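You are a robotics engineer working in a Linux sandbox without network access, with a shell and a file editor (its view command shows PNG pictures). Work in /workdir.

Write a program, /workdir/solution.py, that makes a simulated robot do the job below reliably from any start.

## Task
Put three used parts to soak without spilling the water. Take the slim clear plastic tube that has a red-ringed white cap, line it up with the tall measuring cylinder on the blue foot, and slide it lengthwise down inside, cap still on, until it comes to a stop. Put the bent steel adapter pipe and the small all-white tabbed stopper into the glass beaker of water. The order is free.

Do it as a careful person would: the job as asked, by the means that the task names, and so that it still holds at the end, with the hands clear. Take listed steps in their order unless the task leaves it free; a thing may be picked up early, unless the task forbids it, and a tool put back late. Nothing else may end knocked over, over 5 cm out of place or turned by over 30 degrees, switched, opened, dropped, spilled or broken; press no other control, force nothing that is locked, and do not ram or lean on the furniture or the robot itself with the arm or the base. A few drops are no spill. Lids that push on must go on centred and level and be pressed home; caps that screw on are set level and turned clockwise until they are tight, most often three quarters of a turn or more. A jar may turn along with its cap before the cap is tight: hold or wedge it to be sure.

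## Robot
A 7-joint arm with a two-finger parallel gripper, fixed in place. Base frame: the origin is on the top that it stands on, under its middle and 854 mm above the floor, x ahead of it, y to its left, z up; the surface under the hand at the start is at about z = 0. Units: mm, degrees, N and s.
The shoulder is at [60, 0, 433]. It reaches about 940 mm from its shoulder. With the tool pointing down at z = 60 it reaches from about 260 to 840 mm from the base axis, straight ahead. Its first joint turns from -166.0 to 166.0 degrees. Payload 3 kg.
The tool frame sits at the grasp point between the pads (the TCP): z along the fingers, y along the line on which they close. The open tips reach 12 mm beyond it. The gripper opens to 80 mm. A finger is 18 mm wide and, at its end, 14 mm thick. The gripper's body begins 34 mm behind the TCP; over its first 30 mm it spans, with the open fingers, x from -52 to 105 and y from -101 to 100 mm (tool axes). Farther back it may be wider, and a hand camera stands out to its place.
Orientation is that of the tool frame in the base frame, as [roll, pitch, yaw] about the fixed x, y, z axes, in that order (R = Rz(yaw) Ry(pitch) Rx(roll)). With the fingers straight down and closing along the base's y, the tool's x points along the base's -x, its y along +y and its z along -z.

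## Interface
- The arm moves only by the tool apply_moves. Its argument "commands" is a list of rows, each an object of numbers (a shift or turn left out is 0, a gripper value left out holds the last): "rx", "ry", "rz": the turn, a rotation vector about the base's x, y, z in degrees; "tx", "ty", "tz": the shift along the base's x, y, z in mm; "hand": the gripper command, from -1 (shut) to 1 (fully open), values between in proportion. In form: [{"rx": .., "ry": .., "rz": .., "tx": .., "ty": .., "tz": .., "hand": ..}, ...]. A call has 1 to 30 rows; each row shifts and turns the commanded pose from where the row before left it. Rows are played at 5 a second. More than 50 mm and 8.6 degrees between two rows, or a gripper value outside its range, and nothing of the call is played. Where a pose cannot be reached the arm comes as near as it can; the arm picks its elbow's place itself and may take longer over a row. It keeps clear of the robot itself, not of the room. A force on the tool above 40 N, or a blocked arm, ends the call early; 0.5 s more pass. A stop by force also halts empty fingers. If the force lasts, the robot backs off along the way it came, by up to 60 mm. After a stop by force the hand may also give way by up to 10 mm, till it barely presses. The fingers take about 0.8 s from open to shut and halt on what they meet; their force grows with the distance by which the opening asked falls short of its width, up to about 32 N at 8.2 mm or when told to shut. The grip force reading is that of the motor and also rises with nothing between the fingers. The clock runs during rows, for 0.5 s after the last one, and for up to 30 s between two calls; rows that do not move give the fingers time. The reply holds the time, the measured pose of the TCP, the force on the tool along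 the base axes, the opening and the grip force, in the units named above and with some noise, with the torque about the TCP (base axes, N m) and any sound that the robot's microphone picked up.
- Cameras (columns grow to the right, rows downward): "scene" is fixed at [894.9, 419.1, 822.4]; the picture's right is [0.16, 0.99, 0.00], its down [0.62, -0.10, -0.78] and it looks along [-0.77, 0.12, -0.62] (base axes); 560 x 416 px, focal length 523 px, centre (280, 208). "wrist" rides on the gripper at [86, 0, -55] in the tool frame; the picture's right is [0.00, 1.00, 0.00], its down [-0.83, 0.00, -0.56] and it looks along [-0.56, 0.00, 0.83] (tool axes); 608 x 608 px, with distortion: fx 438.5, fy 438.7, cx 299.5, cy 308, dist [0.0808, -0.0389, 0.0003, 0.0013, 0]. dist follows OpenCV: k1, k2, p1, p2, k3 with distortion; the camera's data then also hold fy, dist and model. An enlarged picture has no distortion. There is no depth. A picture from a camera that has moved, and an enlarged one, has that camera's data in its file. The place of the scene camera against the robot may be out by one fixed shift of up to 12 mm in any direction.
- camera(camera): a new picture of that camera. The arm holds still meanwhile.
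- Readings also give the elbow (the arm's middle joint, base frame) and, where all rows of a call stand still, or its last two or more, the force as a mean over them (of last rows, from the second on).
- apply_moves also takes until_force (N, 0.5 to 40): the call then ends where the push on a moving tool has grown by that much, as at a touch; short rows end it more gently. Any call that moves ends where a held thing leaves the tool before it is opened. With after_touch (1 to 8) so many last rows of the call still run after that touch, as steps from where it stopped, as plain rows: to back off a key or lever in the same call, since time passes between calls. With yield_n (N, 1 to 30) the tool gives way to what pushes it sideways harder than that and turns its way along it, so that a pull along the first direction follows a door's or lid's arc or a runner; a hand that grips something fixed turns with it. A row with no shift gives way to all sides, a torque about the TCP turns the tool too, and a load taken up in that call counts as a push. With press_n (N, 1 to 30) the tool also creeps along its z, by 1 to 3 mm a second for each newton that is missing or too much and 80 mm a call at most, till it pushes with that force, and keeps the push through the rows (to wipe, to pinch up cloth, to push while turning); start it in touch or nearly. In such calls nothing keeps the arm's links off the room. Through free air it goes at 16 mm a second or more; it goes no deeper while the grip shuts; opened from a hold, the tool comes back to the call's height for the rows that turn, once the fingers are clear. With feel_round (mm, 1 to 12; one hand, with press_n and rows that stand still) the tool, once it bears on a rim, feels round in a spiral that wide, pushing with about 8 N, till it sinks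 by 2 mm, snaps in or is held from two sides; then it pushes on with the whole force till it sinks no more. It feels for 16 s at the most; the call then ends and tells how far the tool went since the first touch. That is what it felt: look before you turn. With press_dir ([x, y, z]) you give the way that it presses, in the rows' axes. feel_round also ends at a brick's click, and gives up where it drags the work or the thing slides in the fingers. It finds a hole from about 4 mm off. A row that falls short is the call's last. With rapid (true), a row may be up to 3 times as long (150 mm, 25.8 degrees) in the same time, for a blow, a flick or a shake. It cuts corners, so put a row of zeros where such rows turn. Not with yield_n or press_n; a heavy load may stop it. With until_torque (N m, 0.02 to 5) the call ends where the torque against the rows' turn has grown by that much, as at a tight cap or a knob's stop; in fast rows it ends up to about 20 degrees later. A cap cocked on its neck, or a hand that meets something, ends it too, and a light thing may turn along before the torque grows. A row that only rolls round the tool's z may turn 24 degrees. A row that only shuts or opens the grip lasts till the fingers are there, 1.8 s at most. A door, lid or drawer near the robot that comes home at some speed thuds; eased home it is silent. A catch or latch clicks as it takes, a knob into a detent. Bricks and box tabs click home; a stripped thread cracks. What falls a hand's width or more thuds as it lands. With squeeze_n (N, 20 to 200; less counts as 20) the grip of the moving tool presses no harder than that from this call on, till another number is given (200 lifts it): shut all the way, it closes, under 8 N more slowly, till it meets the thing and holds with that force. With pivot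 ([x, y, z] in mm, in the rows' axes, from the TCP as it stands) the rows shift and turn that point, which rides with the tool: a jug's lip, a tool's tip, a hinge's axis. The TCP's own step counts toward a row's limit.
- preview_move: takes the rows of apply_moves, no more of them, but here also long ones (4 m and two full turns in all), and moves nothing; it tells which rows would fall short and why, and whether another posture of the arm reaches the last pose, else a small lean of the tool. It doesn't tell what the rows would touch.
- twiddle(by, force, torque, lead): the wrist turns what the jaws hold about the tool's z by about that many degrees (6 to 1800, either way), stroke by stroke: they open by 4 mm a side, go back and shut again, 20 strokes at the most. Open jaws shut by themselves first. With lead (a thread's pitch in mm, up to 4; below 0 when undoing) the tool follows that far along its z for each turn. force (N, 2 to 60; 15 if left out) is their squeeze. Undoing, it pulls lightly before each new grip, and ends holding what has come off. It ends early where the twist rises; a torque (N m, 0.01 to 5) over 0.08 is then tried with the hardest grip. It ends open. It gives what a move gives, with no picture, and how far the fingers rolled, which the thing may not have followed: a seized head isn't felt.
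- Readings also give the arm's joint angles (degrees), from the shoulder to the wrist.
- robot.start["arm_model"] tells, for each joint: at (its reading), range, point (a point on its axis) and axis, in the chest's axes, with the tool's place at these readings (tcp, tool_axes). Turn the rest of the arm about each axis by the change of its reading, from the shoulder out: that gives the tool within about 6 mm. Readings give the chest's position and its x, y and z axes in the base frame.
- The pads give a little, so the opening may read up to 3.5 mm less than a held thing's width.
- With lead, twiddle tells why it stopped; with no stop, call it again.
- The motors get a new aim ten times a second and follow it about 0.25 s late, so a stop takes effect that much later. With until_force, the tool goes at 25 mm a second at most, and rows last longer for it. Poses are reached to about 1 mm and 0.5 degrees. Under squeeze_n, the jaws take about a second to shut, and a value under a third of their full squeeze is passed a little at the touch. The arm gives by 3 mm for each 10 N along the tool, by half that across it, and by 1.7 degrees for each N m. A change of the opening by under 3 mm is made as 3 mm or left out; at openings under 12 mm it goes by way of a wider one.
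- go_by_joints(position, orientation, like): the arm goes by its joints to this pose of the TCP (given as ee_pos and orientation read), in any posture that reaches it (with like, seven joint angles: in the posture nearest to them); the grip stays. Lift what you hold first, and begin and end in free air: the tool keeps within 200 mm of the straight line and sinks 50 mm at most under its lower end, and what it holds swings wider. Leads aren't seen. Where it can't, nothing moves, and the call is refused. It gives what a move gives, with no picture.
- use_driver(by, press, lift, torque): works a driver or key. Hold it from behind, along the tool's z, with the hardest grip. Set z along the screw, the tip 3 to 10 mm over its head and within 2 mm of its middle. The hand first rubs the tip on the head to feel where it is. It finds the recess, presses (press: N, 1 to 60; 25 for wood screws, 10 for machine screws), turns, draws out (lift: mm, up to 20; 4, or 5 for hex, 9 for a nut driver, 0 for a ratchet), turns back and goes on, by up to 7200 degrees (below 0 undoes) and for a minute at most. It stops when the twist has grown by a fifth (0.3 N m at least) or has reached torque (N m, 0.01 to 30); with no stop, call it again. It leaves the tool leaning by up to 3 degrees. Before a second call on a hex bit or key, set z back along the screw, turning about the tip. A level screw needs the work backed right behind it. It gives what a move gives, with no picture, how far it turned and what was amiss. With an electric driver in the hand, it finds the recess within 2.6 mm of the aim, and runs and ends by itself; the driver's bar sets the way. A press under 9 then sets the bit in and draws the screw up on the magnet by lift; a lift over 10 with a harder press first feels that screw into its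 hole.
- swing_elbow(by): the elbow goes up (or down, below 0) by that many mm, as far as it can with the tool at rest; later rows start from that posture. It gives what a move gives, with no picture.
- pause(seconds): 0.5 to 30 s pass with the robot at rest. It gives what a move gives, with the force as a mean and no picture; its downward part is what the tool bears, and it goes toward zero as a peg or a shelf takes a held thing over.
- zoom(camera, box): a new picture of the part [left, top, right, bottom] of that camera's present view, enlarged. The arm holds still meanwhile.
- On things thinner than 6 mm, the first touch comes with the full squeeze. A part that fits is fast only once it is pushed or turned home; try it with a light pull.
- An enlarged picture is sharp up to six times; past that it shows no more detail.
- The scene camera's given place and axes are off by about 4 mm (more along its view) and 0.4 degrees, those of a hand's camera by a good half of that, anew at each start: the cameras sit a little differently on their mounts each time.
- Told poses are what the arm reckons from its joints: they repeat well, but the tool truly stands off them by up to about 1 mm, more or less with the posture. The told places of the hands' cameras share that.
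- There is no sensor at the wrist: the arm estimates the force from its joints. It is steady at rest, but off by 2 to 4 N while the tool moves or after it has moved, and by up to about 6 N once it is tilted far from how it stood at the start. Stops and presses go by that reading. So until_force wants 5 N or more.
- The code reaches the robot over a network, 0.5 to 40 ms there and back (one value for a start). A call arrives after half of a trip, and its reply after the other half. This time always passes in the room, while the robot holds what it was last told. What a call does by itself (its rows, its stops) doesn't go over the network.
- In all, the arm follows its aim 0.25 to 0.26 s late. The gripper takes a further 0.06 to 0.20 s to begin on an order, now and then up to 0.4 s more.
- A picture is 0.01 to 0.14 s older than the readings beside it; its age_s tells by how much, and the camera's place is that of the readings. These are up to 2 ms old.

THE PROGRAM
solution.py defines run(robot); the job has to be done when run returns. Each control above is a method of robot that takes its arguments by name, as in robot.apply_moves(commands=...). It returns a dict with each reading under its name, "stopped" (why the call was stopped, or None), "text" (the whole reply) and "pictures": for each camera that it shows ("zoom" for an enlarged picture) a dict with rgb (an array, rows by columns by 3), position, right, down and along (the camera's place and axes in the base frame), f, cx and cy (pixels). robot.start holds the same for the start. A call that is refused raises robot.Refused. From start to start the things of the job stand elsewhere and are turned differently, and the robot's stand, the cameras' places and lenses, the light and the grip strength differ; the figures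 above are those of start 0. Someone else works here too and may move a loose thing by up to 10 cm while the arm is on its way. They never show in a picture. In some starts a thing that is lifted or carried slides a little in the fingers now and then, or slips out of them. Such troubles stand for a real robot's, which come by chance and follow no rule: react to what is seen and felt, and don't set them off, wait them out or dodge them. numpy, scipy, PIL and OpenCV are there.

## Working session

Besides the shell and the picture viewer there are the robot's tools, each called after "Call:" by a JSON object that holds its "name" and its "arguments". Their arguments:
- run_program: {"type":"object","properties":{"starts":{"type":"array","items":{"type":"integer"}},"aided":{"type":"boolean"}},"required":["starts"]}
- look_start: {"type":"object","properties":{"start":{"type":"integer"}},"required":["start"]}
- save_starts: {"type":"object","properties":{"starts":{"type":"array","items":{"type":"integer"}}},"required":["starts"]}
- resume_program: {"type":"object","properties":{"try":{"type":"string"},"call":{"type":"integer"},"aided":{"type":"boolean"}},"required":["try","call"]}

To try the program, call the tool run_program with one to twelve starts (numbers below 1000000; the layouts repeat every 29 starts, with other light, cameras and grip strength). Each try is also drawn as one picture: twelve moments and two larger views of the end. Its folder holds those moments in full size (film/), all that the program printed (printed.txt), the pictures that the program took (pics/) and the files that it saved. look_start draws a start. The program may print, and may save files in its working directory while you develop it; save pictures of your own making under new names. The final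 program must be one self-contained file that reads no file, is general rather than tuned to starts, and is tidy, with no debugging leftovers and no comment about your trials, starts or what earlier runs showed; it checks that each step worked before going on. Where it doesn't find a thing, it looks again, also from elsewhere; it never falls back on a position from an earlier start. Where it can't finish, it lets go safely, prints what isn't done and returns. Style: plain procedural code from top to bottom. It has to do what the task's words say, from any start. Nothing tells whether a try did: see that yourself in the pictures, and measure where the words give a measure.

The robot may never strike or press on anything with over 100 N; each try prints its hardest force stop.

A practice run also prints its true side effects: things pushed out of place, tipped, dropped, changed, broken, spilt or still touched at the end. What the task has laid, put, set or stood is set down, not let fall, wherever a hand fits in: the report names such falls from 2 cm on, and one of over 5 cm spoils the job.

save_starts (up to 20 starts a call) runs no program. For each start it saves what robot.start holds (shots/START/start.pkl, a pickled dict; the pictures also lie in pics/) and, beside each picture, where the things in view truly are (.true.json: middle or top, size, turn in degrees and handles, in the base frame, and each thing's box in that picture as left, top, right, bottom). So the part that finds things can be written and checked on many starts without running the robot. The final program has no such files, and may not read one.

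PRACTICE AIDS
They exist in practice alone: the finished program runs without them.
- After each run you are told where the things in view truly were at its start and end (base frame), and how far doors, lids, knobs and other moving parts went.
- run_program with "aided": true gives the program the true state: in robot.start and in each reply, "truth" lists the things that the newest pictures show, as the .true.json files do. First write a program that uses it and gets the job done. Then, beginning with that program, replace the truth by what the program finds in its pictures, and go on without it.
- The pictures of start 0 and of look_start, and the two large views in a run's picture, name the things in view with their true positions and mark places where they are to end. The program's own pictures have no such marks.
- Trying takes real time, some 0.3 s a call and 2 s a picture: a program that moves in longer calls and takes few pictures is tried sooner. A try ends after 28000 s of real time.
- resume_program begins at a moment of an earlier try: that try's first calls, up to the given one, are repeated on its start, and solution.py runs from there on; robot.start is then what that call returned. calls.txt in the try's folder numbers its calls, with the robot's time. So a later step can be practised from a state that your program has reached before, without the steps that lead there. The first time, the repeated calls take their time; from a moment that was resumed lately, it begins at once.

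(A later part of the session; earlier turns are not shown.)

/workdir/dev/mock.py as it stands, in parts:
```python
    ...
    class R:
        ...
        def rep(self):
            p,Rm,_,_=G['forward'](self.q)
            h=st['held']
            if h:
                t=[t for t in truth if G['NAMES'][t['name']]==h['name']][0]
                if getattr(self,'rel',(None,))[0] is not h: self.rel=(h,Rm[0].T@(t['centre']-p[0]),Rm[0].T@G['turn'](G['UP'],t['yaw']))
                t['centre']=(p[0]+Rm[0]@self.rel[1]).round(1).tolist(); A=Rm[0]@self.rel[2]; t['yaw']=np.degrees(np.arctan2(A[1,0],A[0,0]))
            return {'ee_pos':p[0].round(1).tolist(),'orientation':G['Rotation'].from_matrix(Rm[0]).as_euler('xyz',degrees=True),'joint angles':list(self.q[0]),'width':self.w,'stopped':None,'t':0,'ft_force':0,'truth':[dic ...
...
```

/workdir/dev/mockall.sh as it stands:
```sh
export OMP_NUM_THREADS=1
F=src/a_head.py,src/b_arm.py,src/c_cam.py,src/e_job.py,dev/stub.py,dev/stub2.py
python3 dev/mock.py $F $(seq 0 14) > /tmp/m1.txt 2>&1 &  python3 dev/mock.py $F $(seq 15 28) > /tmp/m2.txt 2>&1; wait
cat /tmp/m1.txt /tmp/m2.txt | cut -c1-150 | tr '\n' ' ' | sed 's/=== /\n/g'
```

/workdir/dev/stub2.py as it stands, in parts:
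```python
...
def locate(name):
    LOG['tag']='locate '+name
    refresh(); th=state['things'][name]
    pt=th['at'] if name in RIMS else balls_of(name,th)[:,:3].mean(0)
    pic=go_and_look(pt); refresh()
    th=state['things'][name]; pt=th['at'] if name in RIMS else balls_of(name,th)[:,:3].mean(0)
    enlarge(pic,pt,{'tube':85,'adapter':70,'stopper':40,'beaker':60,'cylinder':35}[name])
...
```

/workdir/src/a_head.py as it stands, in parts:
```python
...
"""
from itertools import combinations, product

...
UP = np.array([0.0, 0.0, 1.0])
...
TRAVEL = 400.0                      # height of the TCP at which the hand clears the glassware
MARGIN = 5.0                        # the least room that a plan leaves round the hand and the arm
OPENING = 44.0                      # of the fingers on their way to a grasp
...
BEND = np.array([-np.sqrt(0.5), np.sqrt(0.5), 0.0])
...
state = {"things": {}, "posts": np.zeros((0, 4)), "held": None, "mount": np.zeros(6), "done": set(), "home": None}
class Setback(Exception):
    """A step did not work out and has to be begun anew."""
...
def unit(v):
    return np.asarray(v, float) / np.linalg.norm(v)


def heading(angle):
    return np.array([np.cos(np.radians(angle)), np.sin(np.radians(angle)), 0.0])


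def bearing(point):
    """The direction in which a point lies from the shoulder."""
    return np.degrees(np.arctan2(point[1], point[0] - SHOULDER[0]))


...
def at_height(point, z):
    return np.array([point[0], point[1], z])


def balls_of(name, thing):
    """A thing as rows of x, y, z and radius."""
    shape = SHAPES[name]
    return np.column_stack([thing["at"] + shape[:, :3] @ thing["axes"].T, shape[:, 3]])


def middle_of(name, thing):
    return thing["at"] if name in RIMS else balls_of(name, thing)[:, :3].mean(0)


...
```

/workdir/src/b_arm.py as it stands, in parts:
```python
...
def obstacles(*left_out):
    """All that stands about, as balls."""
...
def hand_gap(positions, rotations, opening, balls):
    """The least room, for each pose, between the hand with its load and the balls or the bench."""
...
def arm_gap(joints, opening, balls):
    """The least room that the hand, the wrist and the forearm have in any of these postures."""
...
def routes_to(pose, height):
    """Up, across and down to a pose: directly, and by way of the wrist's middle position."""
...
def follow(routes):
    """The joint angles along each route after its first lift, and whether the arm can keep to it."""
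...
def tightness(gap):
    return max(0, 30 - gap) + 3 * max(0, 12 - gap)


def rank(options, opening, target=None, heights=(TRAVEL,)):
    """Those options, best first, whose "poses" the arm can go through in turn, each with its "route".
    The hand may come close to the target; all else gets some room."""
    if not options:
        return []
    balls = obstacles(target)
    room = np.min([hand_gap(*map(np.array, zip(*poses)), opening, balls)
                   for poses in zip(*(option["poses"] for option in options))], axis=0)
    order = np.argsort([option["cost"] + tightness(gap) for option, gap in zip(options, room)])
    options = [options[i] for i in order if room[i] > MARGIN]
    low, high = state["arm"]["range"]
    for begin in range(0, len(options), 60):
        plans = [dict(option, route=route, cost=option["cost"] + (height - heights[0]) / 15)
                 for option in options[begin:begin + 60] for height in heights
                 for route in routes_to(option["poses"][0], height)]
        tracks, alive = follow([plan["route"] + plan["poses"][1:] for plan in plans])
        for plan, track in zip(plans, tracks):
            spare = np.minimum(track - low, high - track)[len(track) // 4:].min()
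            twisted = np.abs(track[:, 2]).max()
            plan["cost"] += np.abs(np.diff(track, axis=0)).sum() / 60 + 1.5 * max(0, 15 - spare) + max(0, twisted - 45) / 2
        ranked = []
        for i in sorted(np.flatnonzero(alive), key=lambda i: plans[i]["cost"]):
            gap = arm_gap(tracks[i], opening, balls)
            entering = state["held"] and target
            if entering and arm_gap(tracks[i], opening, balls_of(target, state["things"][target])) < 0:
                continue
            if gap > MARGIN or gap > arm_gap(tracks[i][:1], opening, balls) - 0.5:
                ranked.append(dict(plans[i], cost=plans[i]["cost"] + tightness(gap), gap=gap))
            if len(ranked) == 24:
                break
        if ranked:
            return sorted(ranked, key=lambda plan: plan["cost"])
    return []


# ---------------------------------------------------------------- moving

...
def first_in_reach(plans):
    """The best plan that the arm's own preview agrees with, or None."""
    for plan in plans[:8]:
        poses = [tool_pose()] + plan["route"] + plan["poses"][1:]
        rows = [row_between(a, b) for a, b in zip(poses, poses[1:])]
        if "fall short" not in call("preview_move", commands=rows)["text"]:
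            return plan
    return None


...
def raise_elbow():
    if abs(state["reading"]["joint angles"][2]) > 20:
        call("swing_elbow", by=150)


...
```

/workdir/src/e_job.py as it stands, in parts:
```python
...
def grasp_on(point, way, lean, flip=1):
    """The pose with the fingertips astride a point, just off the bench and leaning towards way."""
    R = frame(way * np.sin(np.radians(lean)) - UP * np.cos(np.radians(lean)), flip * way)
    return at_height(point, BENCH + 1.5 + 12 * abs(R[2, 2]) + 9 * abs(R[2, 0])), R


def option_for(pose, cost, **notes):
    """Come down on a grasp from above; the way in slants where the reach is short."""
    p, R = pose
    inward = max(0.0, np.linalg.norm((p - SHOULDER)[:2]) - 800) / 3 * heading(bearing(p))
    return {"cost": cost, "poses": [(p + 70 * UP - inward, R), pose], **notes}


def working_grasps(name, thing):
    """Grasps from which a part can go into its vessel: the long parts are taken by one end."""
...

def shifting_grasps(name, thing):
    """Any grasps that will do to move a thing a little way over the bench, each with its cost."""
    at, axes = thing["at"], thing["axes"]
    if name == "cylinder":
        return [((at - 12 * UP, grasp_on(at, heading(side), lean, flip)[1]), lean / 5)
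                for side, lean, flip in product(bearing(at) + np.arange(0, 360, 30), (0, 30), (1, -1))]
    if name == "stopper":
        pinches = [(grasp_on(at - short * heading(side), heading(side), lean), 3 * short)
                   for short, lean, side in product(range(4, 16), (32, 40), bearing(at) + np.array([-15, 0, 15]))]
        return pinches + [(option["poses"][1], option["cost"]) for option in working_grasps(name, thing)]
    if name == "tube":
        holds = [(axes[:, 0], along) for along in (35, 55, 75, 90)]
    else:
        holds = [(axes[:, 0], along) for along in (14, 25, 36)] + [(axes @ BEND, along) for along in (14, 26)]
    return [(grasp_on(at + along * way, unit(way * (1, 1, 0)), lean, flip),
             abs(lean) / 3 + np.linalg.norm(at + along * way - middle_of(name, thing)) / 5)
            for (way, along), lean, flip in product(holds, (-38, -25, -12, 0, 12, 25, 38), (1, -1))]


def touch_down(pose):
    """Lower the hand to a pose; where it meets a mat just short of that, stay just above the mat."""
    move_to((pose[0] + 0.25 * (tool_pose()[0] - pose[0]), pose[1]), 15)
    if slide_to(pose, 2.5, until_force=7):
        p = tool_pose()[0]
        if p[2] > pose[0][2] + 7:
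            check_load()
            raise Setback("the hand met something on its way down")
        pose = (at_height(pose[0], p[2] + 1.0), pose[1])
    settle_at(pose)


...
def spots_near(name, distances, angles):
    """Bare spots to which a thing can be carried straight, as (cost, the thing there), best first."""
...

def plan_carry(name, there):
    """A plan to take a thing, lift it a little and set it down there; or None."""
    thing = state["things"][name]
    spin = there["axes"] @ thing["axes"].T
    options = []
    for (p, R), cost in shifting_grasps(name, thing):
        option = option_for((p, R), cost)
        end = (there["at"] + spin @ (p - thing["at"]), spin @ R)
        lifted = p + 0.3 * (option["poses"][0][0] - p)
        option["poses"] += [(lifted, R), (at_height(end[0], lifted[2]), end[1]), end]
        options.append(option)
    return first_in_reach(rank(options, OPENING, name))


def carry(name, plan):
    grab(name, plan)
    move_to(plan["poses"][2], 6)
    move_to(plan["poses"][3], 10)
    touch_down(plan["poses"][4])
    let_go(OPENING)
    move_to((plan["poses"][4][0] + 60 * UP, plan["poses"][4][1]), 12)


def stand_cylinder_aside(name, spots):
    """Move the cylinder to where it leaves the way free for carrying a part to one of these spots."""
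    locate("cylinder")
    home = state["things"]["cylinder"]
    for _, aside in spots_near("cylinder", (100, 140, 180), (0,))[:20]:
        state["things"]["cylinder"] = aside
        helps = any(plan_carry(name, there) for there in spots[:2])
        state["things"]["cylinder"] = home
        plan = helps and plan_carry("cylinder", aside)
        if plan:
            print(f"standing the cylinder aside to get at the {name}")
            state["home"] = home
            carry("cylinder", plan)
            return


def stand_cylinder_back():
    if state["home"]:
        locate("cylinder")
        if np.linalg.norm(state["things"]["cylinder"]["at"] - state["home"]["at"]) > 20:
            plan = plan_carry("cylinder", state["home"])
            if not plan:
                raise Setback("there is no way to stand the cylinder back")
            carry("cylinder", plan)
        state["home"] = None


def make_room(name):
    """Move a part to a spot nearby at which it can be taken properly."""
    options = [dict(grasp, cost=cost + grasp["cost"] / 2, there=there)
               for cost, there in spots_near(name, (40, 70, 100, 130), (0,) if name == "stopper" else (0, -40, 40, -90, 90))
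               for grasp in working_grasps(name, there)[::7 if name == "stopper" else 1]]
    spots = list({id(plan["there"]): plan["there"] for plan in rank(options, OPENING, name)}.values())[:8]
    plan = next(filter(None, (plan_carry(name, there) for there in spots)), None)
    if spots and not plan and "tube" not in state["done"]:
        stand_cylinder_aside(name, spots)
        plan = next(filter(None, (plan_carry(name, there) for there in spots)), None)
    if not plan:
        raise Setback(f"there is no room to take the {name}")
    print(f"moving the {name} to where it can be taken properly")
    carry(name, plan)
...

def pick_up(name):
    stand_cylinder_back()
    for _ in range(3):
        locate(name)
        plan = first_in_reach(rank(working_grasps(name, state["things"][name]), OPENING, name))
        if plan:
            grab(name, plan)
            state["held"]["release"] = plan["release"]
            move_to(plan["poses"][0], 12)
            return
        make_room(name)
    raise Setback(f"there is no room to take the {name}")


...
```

Call:
{"name": "run_program", "arguments": {"starts": [35,44,41,55], "aided": true}}

```text
start 35: the program ran to its end; ended at 315 s after 266 calls; force stops 0; side effects: none; picture: runs/010_start35/film.png
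truly, at the start (base frame, mm): plastic reservoir tube middle [366.0, 497.0, 9.0], turned -135.0 degrees; measuring cylinder middle [252.0, 596.0, 121.0], turned 42.0 degrees; white tabbed stopper middle [345.0, 791.0, 6.0], turned 64.0 degrees; lab beaker middle [113.0, 511.0, 44.0], turned 164.0 degrees; bent steel adapter middle [68.0, 359.0, 5.0], turned -135.0 degrees; back carton flap middle [639.0, 408.0, 314.0], turned to 104.0 degrees (shut 0.0, open 180.0); front carton flap middle [591.0, 455.0, 314.0], turned to 104.0 degrees (shut 0.0, open 180.0)
truly, at the end (base frame, mm): plastic reservoir tube middle [254.0, 595.0, 196.0], turned -135.0 degrees; measuring cylinder middle [254.0, 595.0, 121.0], turned 42.0 degrees; white tabbed stopper middle [91.0, 516.0, 30.0], turned -32.0 degrees; lab beaker middle [113.0, 511.0, 44.0], turned 163.0 degrees; bent steel adapter middle [112.0, 512.0, 42.0], turned 1.0 degrees; red-ringed cap middle [254.0, 595.0, 255.0], turned -135.0 degrees; front carton flap middle [591.0, 455.0, 314.0], turned to 104.0 degrees (shut 0.0, open 180.0); small zip bag middle [311.0, 324.0, 6.0]
truly, parts that move: back carton flap turns from 0 (shut) to 180 (open) degrees: 104 at the start, 104 to 104 on the way, 104 at the end; front carton flap turns from 0 (shut) to 180 (open) degrees: 104 at the start, 104 to 104 on the way, 104 at the end; valve knob turns from 0 (shut) to 180 (open) degrees: -0 at the start, -0 to -0 on the way, -0 at the end
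standing the cylinder aside to get at the stopper
moving the stopper to where it can be taken properly
moving the adapter to where it can be taken properly
  MOVED adapter [68.0, 359.0, 5.0] -135.0 -> [70.0, 361.0, 5.0] -142.0 94 t 189.1 apply_moves tool [82.7, 355.1, 11.1]
done: {'adapter', 'stopper', 'tube'}

start 44: the program ran to its end; ended at 267 s after 237 calls; force stops 0; side effects: none; picture: runs/010_start44/film.png
truly, at the start (base frame, mm): plastic reservoir tube middle [331.0, 461.0, 9.0], turned -135.0 degrees; measuring cylinder middle [283.0, 759.0, 121.0], turned 131.0 degrees; white tabbed stopper middle [236.0, 726.0, 6.0], turned -30.0 degrees; lab beaker middle [118.0, 661.0, 44.0], turned -171.0 degrees; bent steel adapter middle [33.0, 324.0, 5.0], turned -135.0 degrees; front carton flap middle [556.0, 420.0, 314.0], turned to 104.0 degrees (shut 0.0, open 180.0)
truly, at the end (base frame, mm): plastic reservoir tube middle [282.0, 759.0, 196.0], turned -105.0 degrees; measuring cylinder middle [282.0, 760.0, 121.0], turned 131.0 degrees; lab beaker middle [118.0, 661.0, 44.0], turned -171.0 degrees; bent steel adapter middle [116.0, 660.0, 41.0], turned -170.0 degrees; red-ringed cap middle [282.0, 759.0, 255.0], turned -105.0 degrees; front carton flap middle [556.0, 420.0, 314.0], turned to 104.0 degrees (shut 0.0, open 180.0)
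truly, parts that move: front carton flap turns from 0 (shut) to 180 (open) degrees: 104 at the start, 104 to 104 on the way, 104 at the end; back carton flap turns from 0 (shut) to 180 (open) degrees: 104 at the start, 104 to 104 on the way, 104 at the end; valve knob turns from 0 (shut) to 180 (open) degrees: -0 at the start, -0 to -0 on the way, -0 at the end
standing the cylinder aside to get at the stopper
moving the stopper to where it can be taken properly
done: {'tube', 'adapter', 'stopper'}

start 41: the program ran to its end; ended at 213 s after 184 calls; force stops 0; side effects: none; picture: runs/010_start41/film.png
truly, at the start (base frame, mm): plastic reservoir tube middle [402.0, 461.0, 9.0], turned -135.0 degrees; measuring cylinder middle [304.0, 583.0, 121.0], turned -45.0 degrees; white tabbed stopper middle [244.0, 388.0, 6.0], turned 54.0 degrees; lab beaker middle [138.0, 448.0, 44.0], turned -34.0 degrees; bent steel adapter middle [104.0, 324.0, 5.0], turned -135.0 degrees
truly, at the end (base frame, mm): plastic reservoir tube middle [304.0, 583.0, 196.0], turned -120.0 degrees; measuring cylinder middle [304.0, 583.0, 121.0], turned -45.0 degrees; white tabbed stopper middle [139.0, 428.0, 35.0], turned 49.0 degrees; lab beaker middle [138.0, 448.0, 44.0], turned -34.0 degrees; bent steel adapter middle [139.0, 449.0, 42.0], turned 10.0 degrees; red-ringed cap middle [304.0, 583.0, 255.0], turned -120.0 degrees; front carton flap middle [627.0, 420.0, 314.0], turned to 104.0 degrees (shut 0.0, open 180.0)
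truly, parts that move: front carton flap turns from 0 (shut) to 180 (open) degrees: 104 at the start, 104 to 104 on the way, 104 at the end; back carton flap turns from 0 (shut) to 180 (open) degrees: 104 at the start, 104 to 104 on the way, 104 at the end; valve knob turns from 0 (shut) to 180 (open) degrees: -0 at the start, -0 to -0 on the way, -0 at the end
moving the adapter to where it can be taken properly
done: {'tube', 'stopper', 'adapter'}

start 55: the program ran to its end; ended at 217 s after 193 calls; force stops 0; side effects: none; picture: runs/010_start55/film.png
truly, at the start (base frame, mm): plastic reservoir tube middle [331.0, 461.0, 9.0], turned -135.0 degrees; measuring cylinder middle [397.0, 738.0, 121.0], turned -82.0 degrees; white tabbed stopper middle [217.0, 523.0, 6.0], turned -85.0 degrees; lab beaker middle [66.0, 441.0, 44.0], turned -31.0 degrees; bent steel adapter middle [33.0, 324.0, 5.0], turned -135.0 degrees; front carton flap middle [556.0, 420.0, 314.0], turned to 104.0 degrees (shut 0.0, open 180.0); back carton flap middle [603.0, 372.0, 314.0], turned to 104.0 degrees (shut 0.0, open 180.0)
truly, at the end (base frame, mm): plastic reservoir tube middle [398.0, 738.0, 196.0], turned -135.0 degrees; measuring cylinder middle [397.0, 738.0, 121.0], turned -82.0 degrees; lab beaker middle [65.0, 441.0, 44.0], turned -31.0 degrees; bent steel adapter middle [67.0, 440.0, 42.0], turned 28.0 degrees; red-ringed cap middle [398.0, 738.0, 255.0], turned -135.0 degrees; front carton flap middle [556.0, 420.0, 314.0], turned to 104.0 degrees (shut 0.0, open 180.0); back carton flap middle [603.0, 372.0, 314.0], turned to 104.0 degrees (shut 0.0, open 180.0); tall carton middle [580.0, 396.0, 150.0], turned -135.0 degrees
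truly, parts that move: front carton flap turns from 0 (shut) to 180 (open) degrees: 104 at the start, 104 to 104 on the way, 104 at the end; back carton flap turns from 0 (shut) to 180 (open) degrees: 104 at the start, 104 to 104 on the way, 104 at the end; valve knob turns from 0 (shut) to 180 (open) degrees: -0 at the start, -0 to -0 on the way, -0 at the end
moving the adapter to where it can be taken properly
done: {'adapter', 'stopper', 'tube'}
```

```bash
cd /workdir; cat runs/010_start55/notes.txt | sed 's/\. / /g' | cut -c1-200; echo; grep -h -e swing -e preview runs/010_start{35,44,41}/notes.txt | sed 's/\. / /g'| cut -c1-170
```

```text
  swing [ 50 -10 -23 114 -29  91 -34.] [ 50 -10 -23 114 -29  91 -34.]
  swing [ 48 -11 -28 115  22  87  41.] [ 48 -11 -28 115  22  88  41.]
  plan locate stopper cost 5 gap 31 end [217 523  10.] z [-0  0 -1.] h 400 q [ 80  25   4  93 -20  90 -30.]
  swing [ 83  -3  24 133 -27  78 -66.] [ 83  -3  24 133 -27  78 -66.]
  plan held stopper cost 80 gap 41 end [ 66 441  90.] z [ 0  0 -1.] h 291 q [ 83  -3  24 133 -27  78 -66.]
  swing [ 76  -7  29 139 -34  62 -55.] [ 76  -7  29 139 -34  62 -55.]
arrived stopper [64.0, 431.0, 31.0] 101 [17.0, 46.0] t 71.8
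  swing [ 68  -4  25 132   1  86  -1.] [ 68  -4  25 132   1  86  -1.]
  plan locate adapter cost 44 gap 10 end [178 308  12.] z [ 0   -0.42 -0.91] h 400 q [ 68  -4  25 132   1  86  -1.]
  swing [ 63  -7  21 136 -16  80 -26.] [ 63  -7  21 136 -16  80 -26.]
  plan locate adapter cost 25 gap 29 end [154 360  10.] z [ 0 -0 -1.] h 400 q [ 63  -7  21 136 -16  80 -26.]
  swing [  76  -25   27  157  -39   44 -101.] [ 92 -22  11 156 -46  49 -95.]
  plan held adapter cost 36 gap 46 end [ 70 441 114.] z [-0.68 -0.68 -0.26] h 291 q [ 92 -22  11 156 -46  49 -95.]
arrived adapter [67.0, 440.0, 42.0] 167 [-7.0, 91.0] t 158.6
  swing [ 92  26 -26  96 -10  87 -37.] [ 92  26 -26  96 -10  87 -37.]
  plan locate tube cost 3 gap 60 end [282 510  12.] z [ 0.35 -0.35 -0.87] h 400 q [ 92  26 -26  96 -10  87 -37.]
  swing [ 94  12 -20 109 -23  76 -53.] [ 94  12 -20 109 -23  76 -53.]
  plan held tube cost 5 gap 60 end [399 735 264.] z [-0.43  0.75 -0.5 ] h 415 q [  83   40  -14   78  -33   58 -116.]
arrived tube [398.0, 738.0, 196.0] 0 [144.0, 248.0] t 217.3

  swing [ 48 -10  20 115 -23  88 -40.] [ 48 -10  20 115 -23  88 -40.]
  swing [ 69  -2  39 103 -12  99 -20.] [ 69  -2  39 103 -12  99 -20.]
  swing [  59   46   26   71  -57   55 -101.] [  66   44   16   71  -49   52 -103.]
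  swing [  48   -7   25  135   55   55 -148.] [  48   -7   25  135   55   55 -149.]
  swing [ 53  22  24 101  12  86  35.] [ 53  22  24 101  12  86  35.]
  swing [ 33  13  34 109  -8  60 -66.] [ 33  13  34 109  -8  60 -66.]
  swing [ 44  10  38 122 -56  56 -95.] [ 44  10  38 122 -56  56 -95.]
  swing [  19   18   40  126  106   64 -147.] [  40   15   18  126  109   70 -146.]
  swing [ 46 -11 -28 115  22  88  41.] [ 46 -11 -27 115  22  88  41.]
  swing [ 49 -10 -22 114 -29  91 -35.] [ 49 -10 -22 114 -29  91 -35.]
  swing [  62   24   27   93  -12   66 -108.] [  62   24   27   93  -12   66 -108.]
  swing [ 36  60  49  61  21  67 -94.] [ 43  54  34  60  36  70 -99.]
  swing [ 52 -11 -32 115  21  87  42.] [ 52 -11 -32 115  21  87  42.]
  swing [ 60 -11 -32 114 -31  92 -33.] [ 60 -11 -32 114 -31  92 -33.]
  swing [ 56  10  21 121 -53  54 -97.] [ 56  10  21 121 -53  54 -97.]
  swing [  26   26   25  113   86   79 -137.] [  26   26   25  113   86   79 -137.]
```

View /workdir/runs/010_start55/film.png

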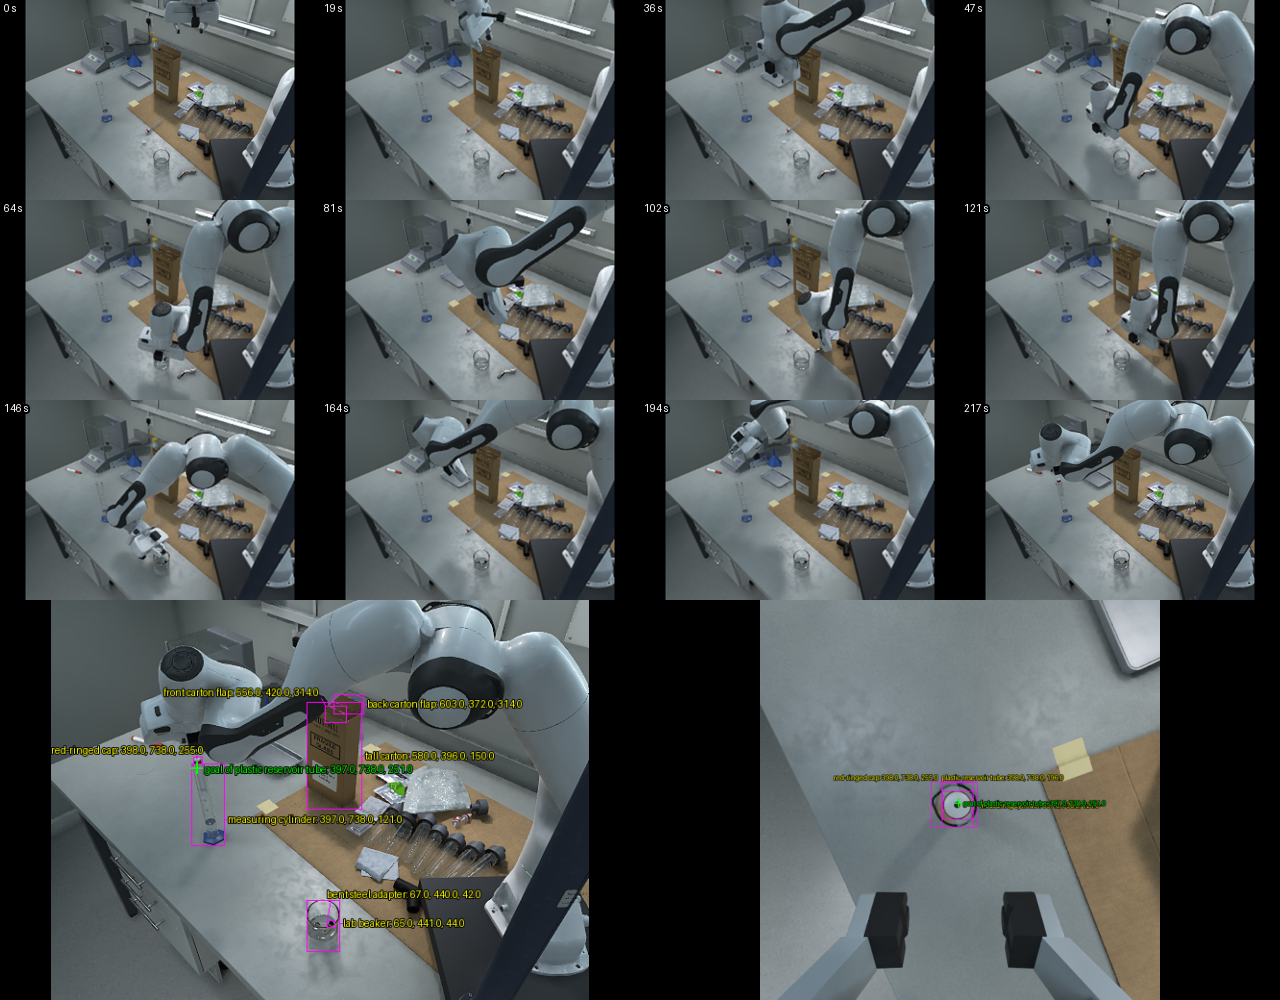

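```bash
cd /workdir; python3 - <<'E'
s=open('src/b_arm.py').read()
a=s.index('def rank('); b=s.index('# ---------------------------------------------------------------- moving')
s=s[:a]+'''def rank(options, opening, target=None, heights=(TRAVEL,)):
    """Yield, best first, those options whose "poses" the arm can go through in turn, each with a "route"
    that leads to them. The hand may come close to the target; all else is given some room."""
    if not options:
        return
    balls = obstacles(target)
    vessel = balls_of(target, state["things"][target]) if state["held"] and target else None
    room = np.min([hand_gap(*map(np.array, zip(*poses)), opening, balls)
                   for poses in zip(*(option["poses"] for option in options))], axis=0)
    order = np.argsort([option["cost"] + tightness(gap) for option, gap in zip(options, room)])
    order = [i for i in order if room[i] > MARGIN][:480]
    low, high = state["arm"]["range"]
    for begin in range(0, len(order), 40):
        plans = [dict(options[i], number=i, route=route, cost=options[i]["cost"] + (height - heights[0]) / 15)
                 for i in order[begin:begin + 40] for height in heights
                 for route in routes_to(options[i]["poses"][0], height)]
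        tracks, alive = follow([plan["route"] + plan["poses"][1:] for plan in plans])
        for plan, track in zip(plans, tracks):
            spare = np.minimum(track - low, high - track)[len(track) // 4:].min()
            plan["cost"] += (np.abs(np.diff(track, axis=0)).sum() / 60 + 1.5 * max(0, 15 - spare)
                             + max(0, np.abs(track[:, 2]).max() - 45) / 2)
        clear = {}
        for i in sorted(np.flatnonzero(alive), key=lambda i: plans[i]["cost"]):
            plan, track = plans[i], tracks[i]
            if plan["number"] in clear and clear[plan["number"]]["cost"] < plan["cost"] + tightness(room[plan["number"]]):
                continue
            gap = arm_gap(track, opening, balls)
            if gap < MARGIN and gap < arm_gap(track[:1], opening, balls) - 0.5:
                continue
            if vessel is None or arm_gap(track, opening, vessel) > 0:
                plan.update(cost=plan["cost"] + tightness(gap), gap=gap)
                clear[plan["number"]] = min(plan, clear.get(plan["number"], plan), key=lambda plan: plan["cost"])
        yield from sorted(clear.values(), key=lambda plan: plan["cost"])


'''+s[b:]
s=s.replace("for plan in plans[:8]:","for plan in islice(plans, 12):")
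s=s.replace('''    if abs(state["reading"]["joint angles"][2]) > 20:''','''    if abs(state["reading"]["joint angles"][2]) > 30:''')
open('src/b_arm.py','w').write(s)
s=open('src/a_head.py').read()
s=s.replace("import combinations, product","import combinations, islice, product")
open('src/a_head.py','w').write(s)

s=open('src/e_job.py').read()
a=s.index('def shifting_grasps'); b=s.index('def touch_down')
s=s[:a]+'''def shifting_grasps(name, thing):
    """Any grasps that will do to move a thing a little way over the bench."""
    at, axes = thing["at"], thing["axes"]
    if name == "cylinder":
        return [option_for((at - 12 * UP, grasp_on(at, heading(side), lean, flip)[1]), lean / 5)
                for side, lean, flip in product(bearing(at) + np.arange(0, 360, 30), (0, 30), (1, -1))]
    if name == "stopper":
        return working_grasps(name, thing) + [
            option_for(grasp_on(at - short * heading(side), heading(side), lean), 3 * short)
            for short, lean, side in product(range(4, 16), (32, 40), bearing(at) + np.array([-15, 0, 15]))]
    if name == "tube":
        holds = [(axes[:, 0], along) for along in (35, 55, 75, 90)]
    else:
        holds = [(axes[:, 0], along) for along in (14, 25, 36)] + [(axes @ BEND, along) for along in (14, 26)]
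    return [option_for(grasp_on(at + along * way, unit(way * (1, 1, 0)), lean, flip),
                       abs(lean) / 3 + np.linalg.norm(at + along * way - middle_of(name, thing)) / 5)
            for (way, along), lean, flip in product(holds, (-38, -25, -12, 0, 12, 25, 38), (1, -1))]


'''+s[b:]
a=s.index('def plan_carry'); b=s.index('def carry(')
s=s[:a]+'''def plan_carry(name, spots):
    """A plan to take a thing, lift it a little and set it down at one of these spots; or None."""
    thing = state["things"][name]
    options = []
    for pick, (cost, there) in product(islice(rank(shifting_grasps(name, thing), OPENING, name), 10), spots):
        above, (p, R) = pick["poses"]
        spin = there["axes"] @ thing["axes"].T
        end = (there["at"] + spin @ (p - thing["at"]), spin @ R)
        lifted = p + 0.3 * (above[0] - p)
        options.append({"cost": cost + pick["cost"],
                        "poses": [above, (p, R), (lifted, R), (at_height(end[0], lifted[2]), end[1]), end]})
    return first_in_reach(rank(options, OPENING, name))


'''+s[b:]
a=s.index('def stand_cylinder_aside'); b=s.index('def pick_up')
s=s[:a]+'''def stand_cylinder_aside(name, spots):
    """Move the cylinder to where it leaves the way free for carrying a part to one of these spots."""
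    locate("cylinder")
    home = state["things"]["cylinder"]
    for spot in spots_near("cylinder", (100, 140, 180), (0,))[:16]:
        state["things"]["cylinder"] = spot[1]
        helps = plan_carry(name, spots)
        state["things"]["cylinder"] = home
        plan = helps and plan_carry("cylinder", [spot])
        if plan:
            print(f"standing the cylinder aside to get at the {name}")
            state["home"] = home
            carry("cylinder", plan)
            return


def stand_cylinder_back():
    if state["home"]:
        locate("cylinder")
        if np.linalg.norm(state["things"]["cylinder"]["at"] - state["home"]["at"]) > 20:
            plan = plan_carry("cylinder", [(0, state["home"])])
            if not plan:
                raise Setback("there is no way to stand the cylinder back")
            carry("cylinder", plan)
        state["home"] = None


def make_room(name):
    """Move a part to a spot nearby at which it can be taken properly."""
    near = spots_near(name, (40, 70, 100, 130), (0,) if name == "stopper" else (0, -40, 40, -90, 90))
    options = [dict(grasp, cost=cost + grasp["cost"] / 2, spot=i) for i, (cost, there) in enumerate(near)
               for grasp in working_grasps(name, there)[::19 if name == "stopper" else 1]]
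    usable = {}
    for plan in islice(rank(options, OPENING, name), 120):
        usable.setdefault(plan["spot"], (plan["cost"], near[plan["spot"]][1]))
    spots = list(usable.values())
    plan = plan_carry(name, spots)
    if spots and not plan and "tube" not in state["done"]:
        stand_cylinder_aside(name, spots)
        plan = plan_carry(name, spots)
    if not plan:
        raise Setback(f"there is no room to take the {name}")
    print(f"moving the {name} to where it can be taken properly")
    carry(name, plan)
    stand_cylinder_back()


'''+s[b:]
open('src/e_job.py','w').write(s)
s=open('dev/mock.py').read()
s=s.replace('''            p,Rm,_,_=G['forward'](self.q)
            for _ in range(30):
                q=self.q.copy(); q[0,2]-=np.clip(q[0,2],-3,3); q,m=G['solve_joints'](q,p,Rm)
                if m[0]<.5: self.q=q
''','''            p,Rm,P,_=G['forward'](self.q); qs=[self.q]
            for _ in range(40):
                q=qs[-1].copy(); q[0,2]-=np.clip(q[0,2],-3,3); q,m=G['solve_joints'](q,p,Rm)
                if m[0]<.5: qs.append(q)
            z=G['forward'](np.vstack(qs))[2][:,3,2]
            if z.max()-z[0]>8: self.q=qs[np.argmax(z>z.max()-5)]
''')
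open('dev/mock.py','w').write(s)
E
bash dev/mockall.sh
```

```text
start 0 done: {'stopper', 'tube', 'adapter'} time 5.0 
start 1 done: {'stopper', 'tube', 'adapter'} time 5.2 
start 2 done: {'stopper', 'tube', 'adapter'} time 5.2 
start 3 done: {'stopper', 'tube', 'adapter'} time 5.1 
start 4 done: {'stopper', 'tube', 'adapter'} time 5.1 
start 5 moving the tube to where it can be taken properly done: {'stopper', 'tube', 'adapter'} time 8.5 
start 6 standing the cylinder aside to get at the stopper moving the stopper to where it can be taken properly moving the adapter to where it can be taken properly done: {'stopper', 'tube', 'adapter'} time 20.9 
start 7 done: {'stopper', 'tube', 'adapter'} time 5.4 
start 8 done: {'stopper', 'tube', 'adapter'} time 5.5 
start 9 done: {'stopper', 'tube', 'adapter'} time 5.1 
start 10 moving the tube to where it can be taken properly done: {'stopper', 'tube', 'adapter'} time 10.1 
start 11 moving the tube to where it can be taken properly done: {'stopper', 'tube', 'adapter'} time 8.5 
start 12 moving the adapter to where it can be taken properly done: {'stopper', 'tube', 'adapter'} time 8.8 
start 13 done: {'stopper', 'tube', 'adapter'} time 4.7 
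start 14 done: {'stopper', 'tube', 'adapter'} time 5.0 
start 15 standing the cylinder aside to get at the stopper moving the stopper to where it can be taken properly done: {'tube', 'adapter', 'stopper'} time 9.5 
start 16 done: {'tube', 'adapter', 'stopper'} time 5.5 
start 17 moving the stopper to where it can be taken properly moving the tube to where it can be taken properly done: {'tube', 'adapter', 'stopper'} time 12.4 
start 18 done: {'tube', 'adapter', 'stopper'} time 5.0 
start 19 done: {'tube', 'adapter', 'stopper'} time 5.8 
start 20 moving the tube to where it can be taken properly done: {'tube', 'adapter', 'stopper'} time 7.9 
start 21 done: {'tube', 'adapter', 'stopper'} time 6.4 
start 22 done: {'tube', 'adapter', 'stopper'} time 5.3 
start 23 done: {'tube', 'adapter', 'stopper'} time 4.6 
start 24 done: {'tube', 'adapter', 'stopper'} time 5.6 
start 25 done: {'tube', 'adapter', 'stopper'} time 4.5 
start 26 moving the adapter to where it can be taken properly done: {'tube', 'adapter', 'stopper'} time 9.4 
start 27 done: {'tube', 'adapter', 'stopper'} time 5.1 
start 28 done: {'tube', 'adapter', 'stopper'} time 4.9 
```

```bash
cd /workdir; cat src/a_head.py src/b_arm.py src/c_cam.py src/e_job.py dev/stub.py dev/stub2.py > solution.py
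```

```text
(no output)
```

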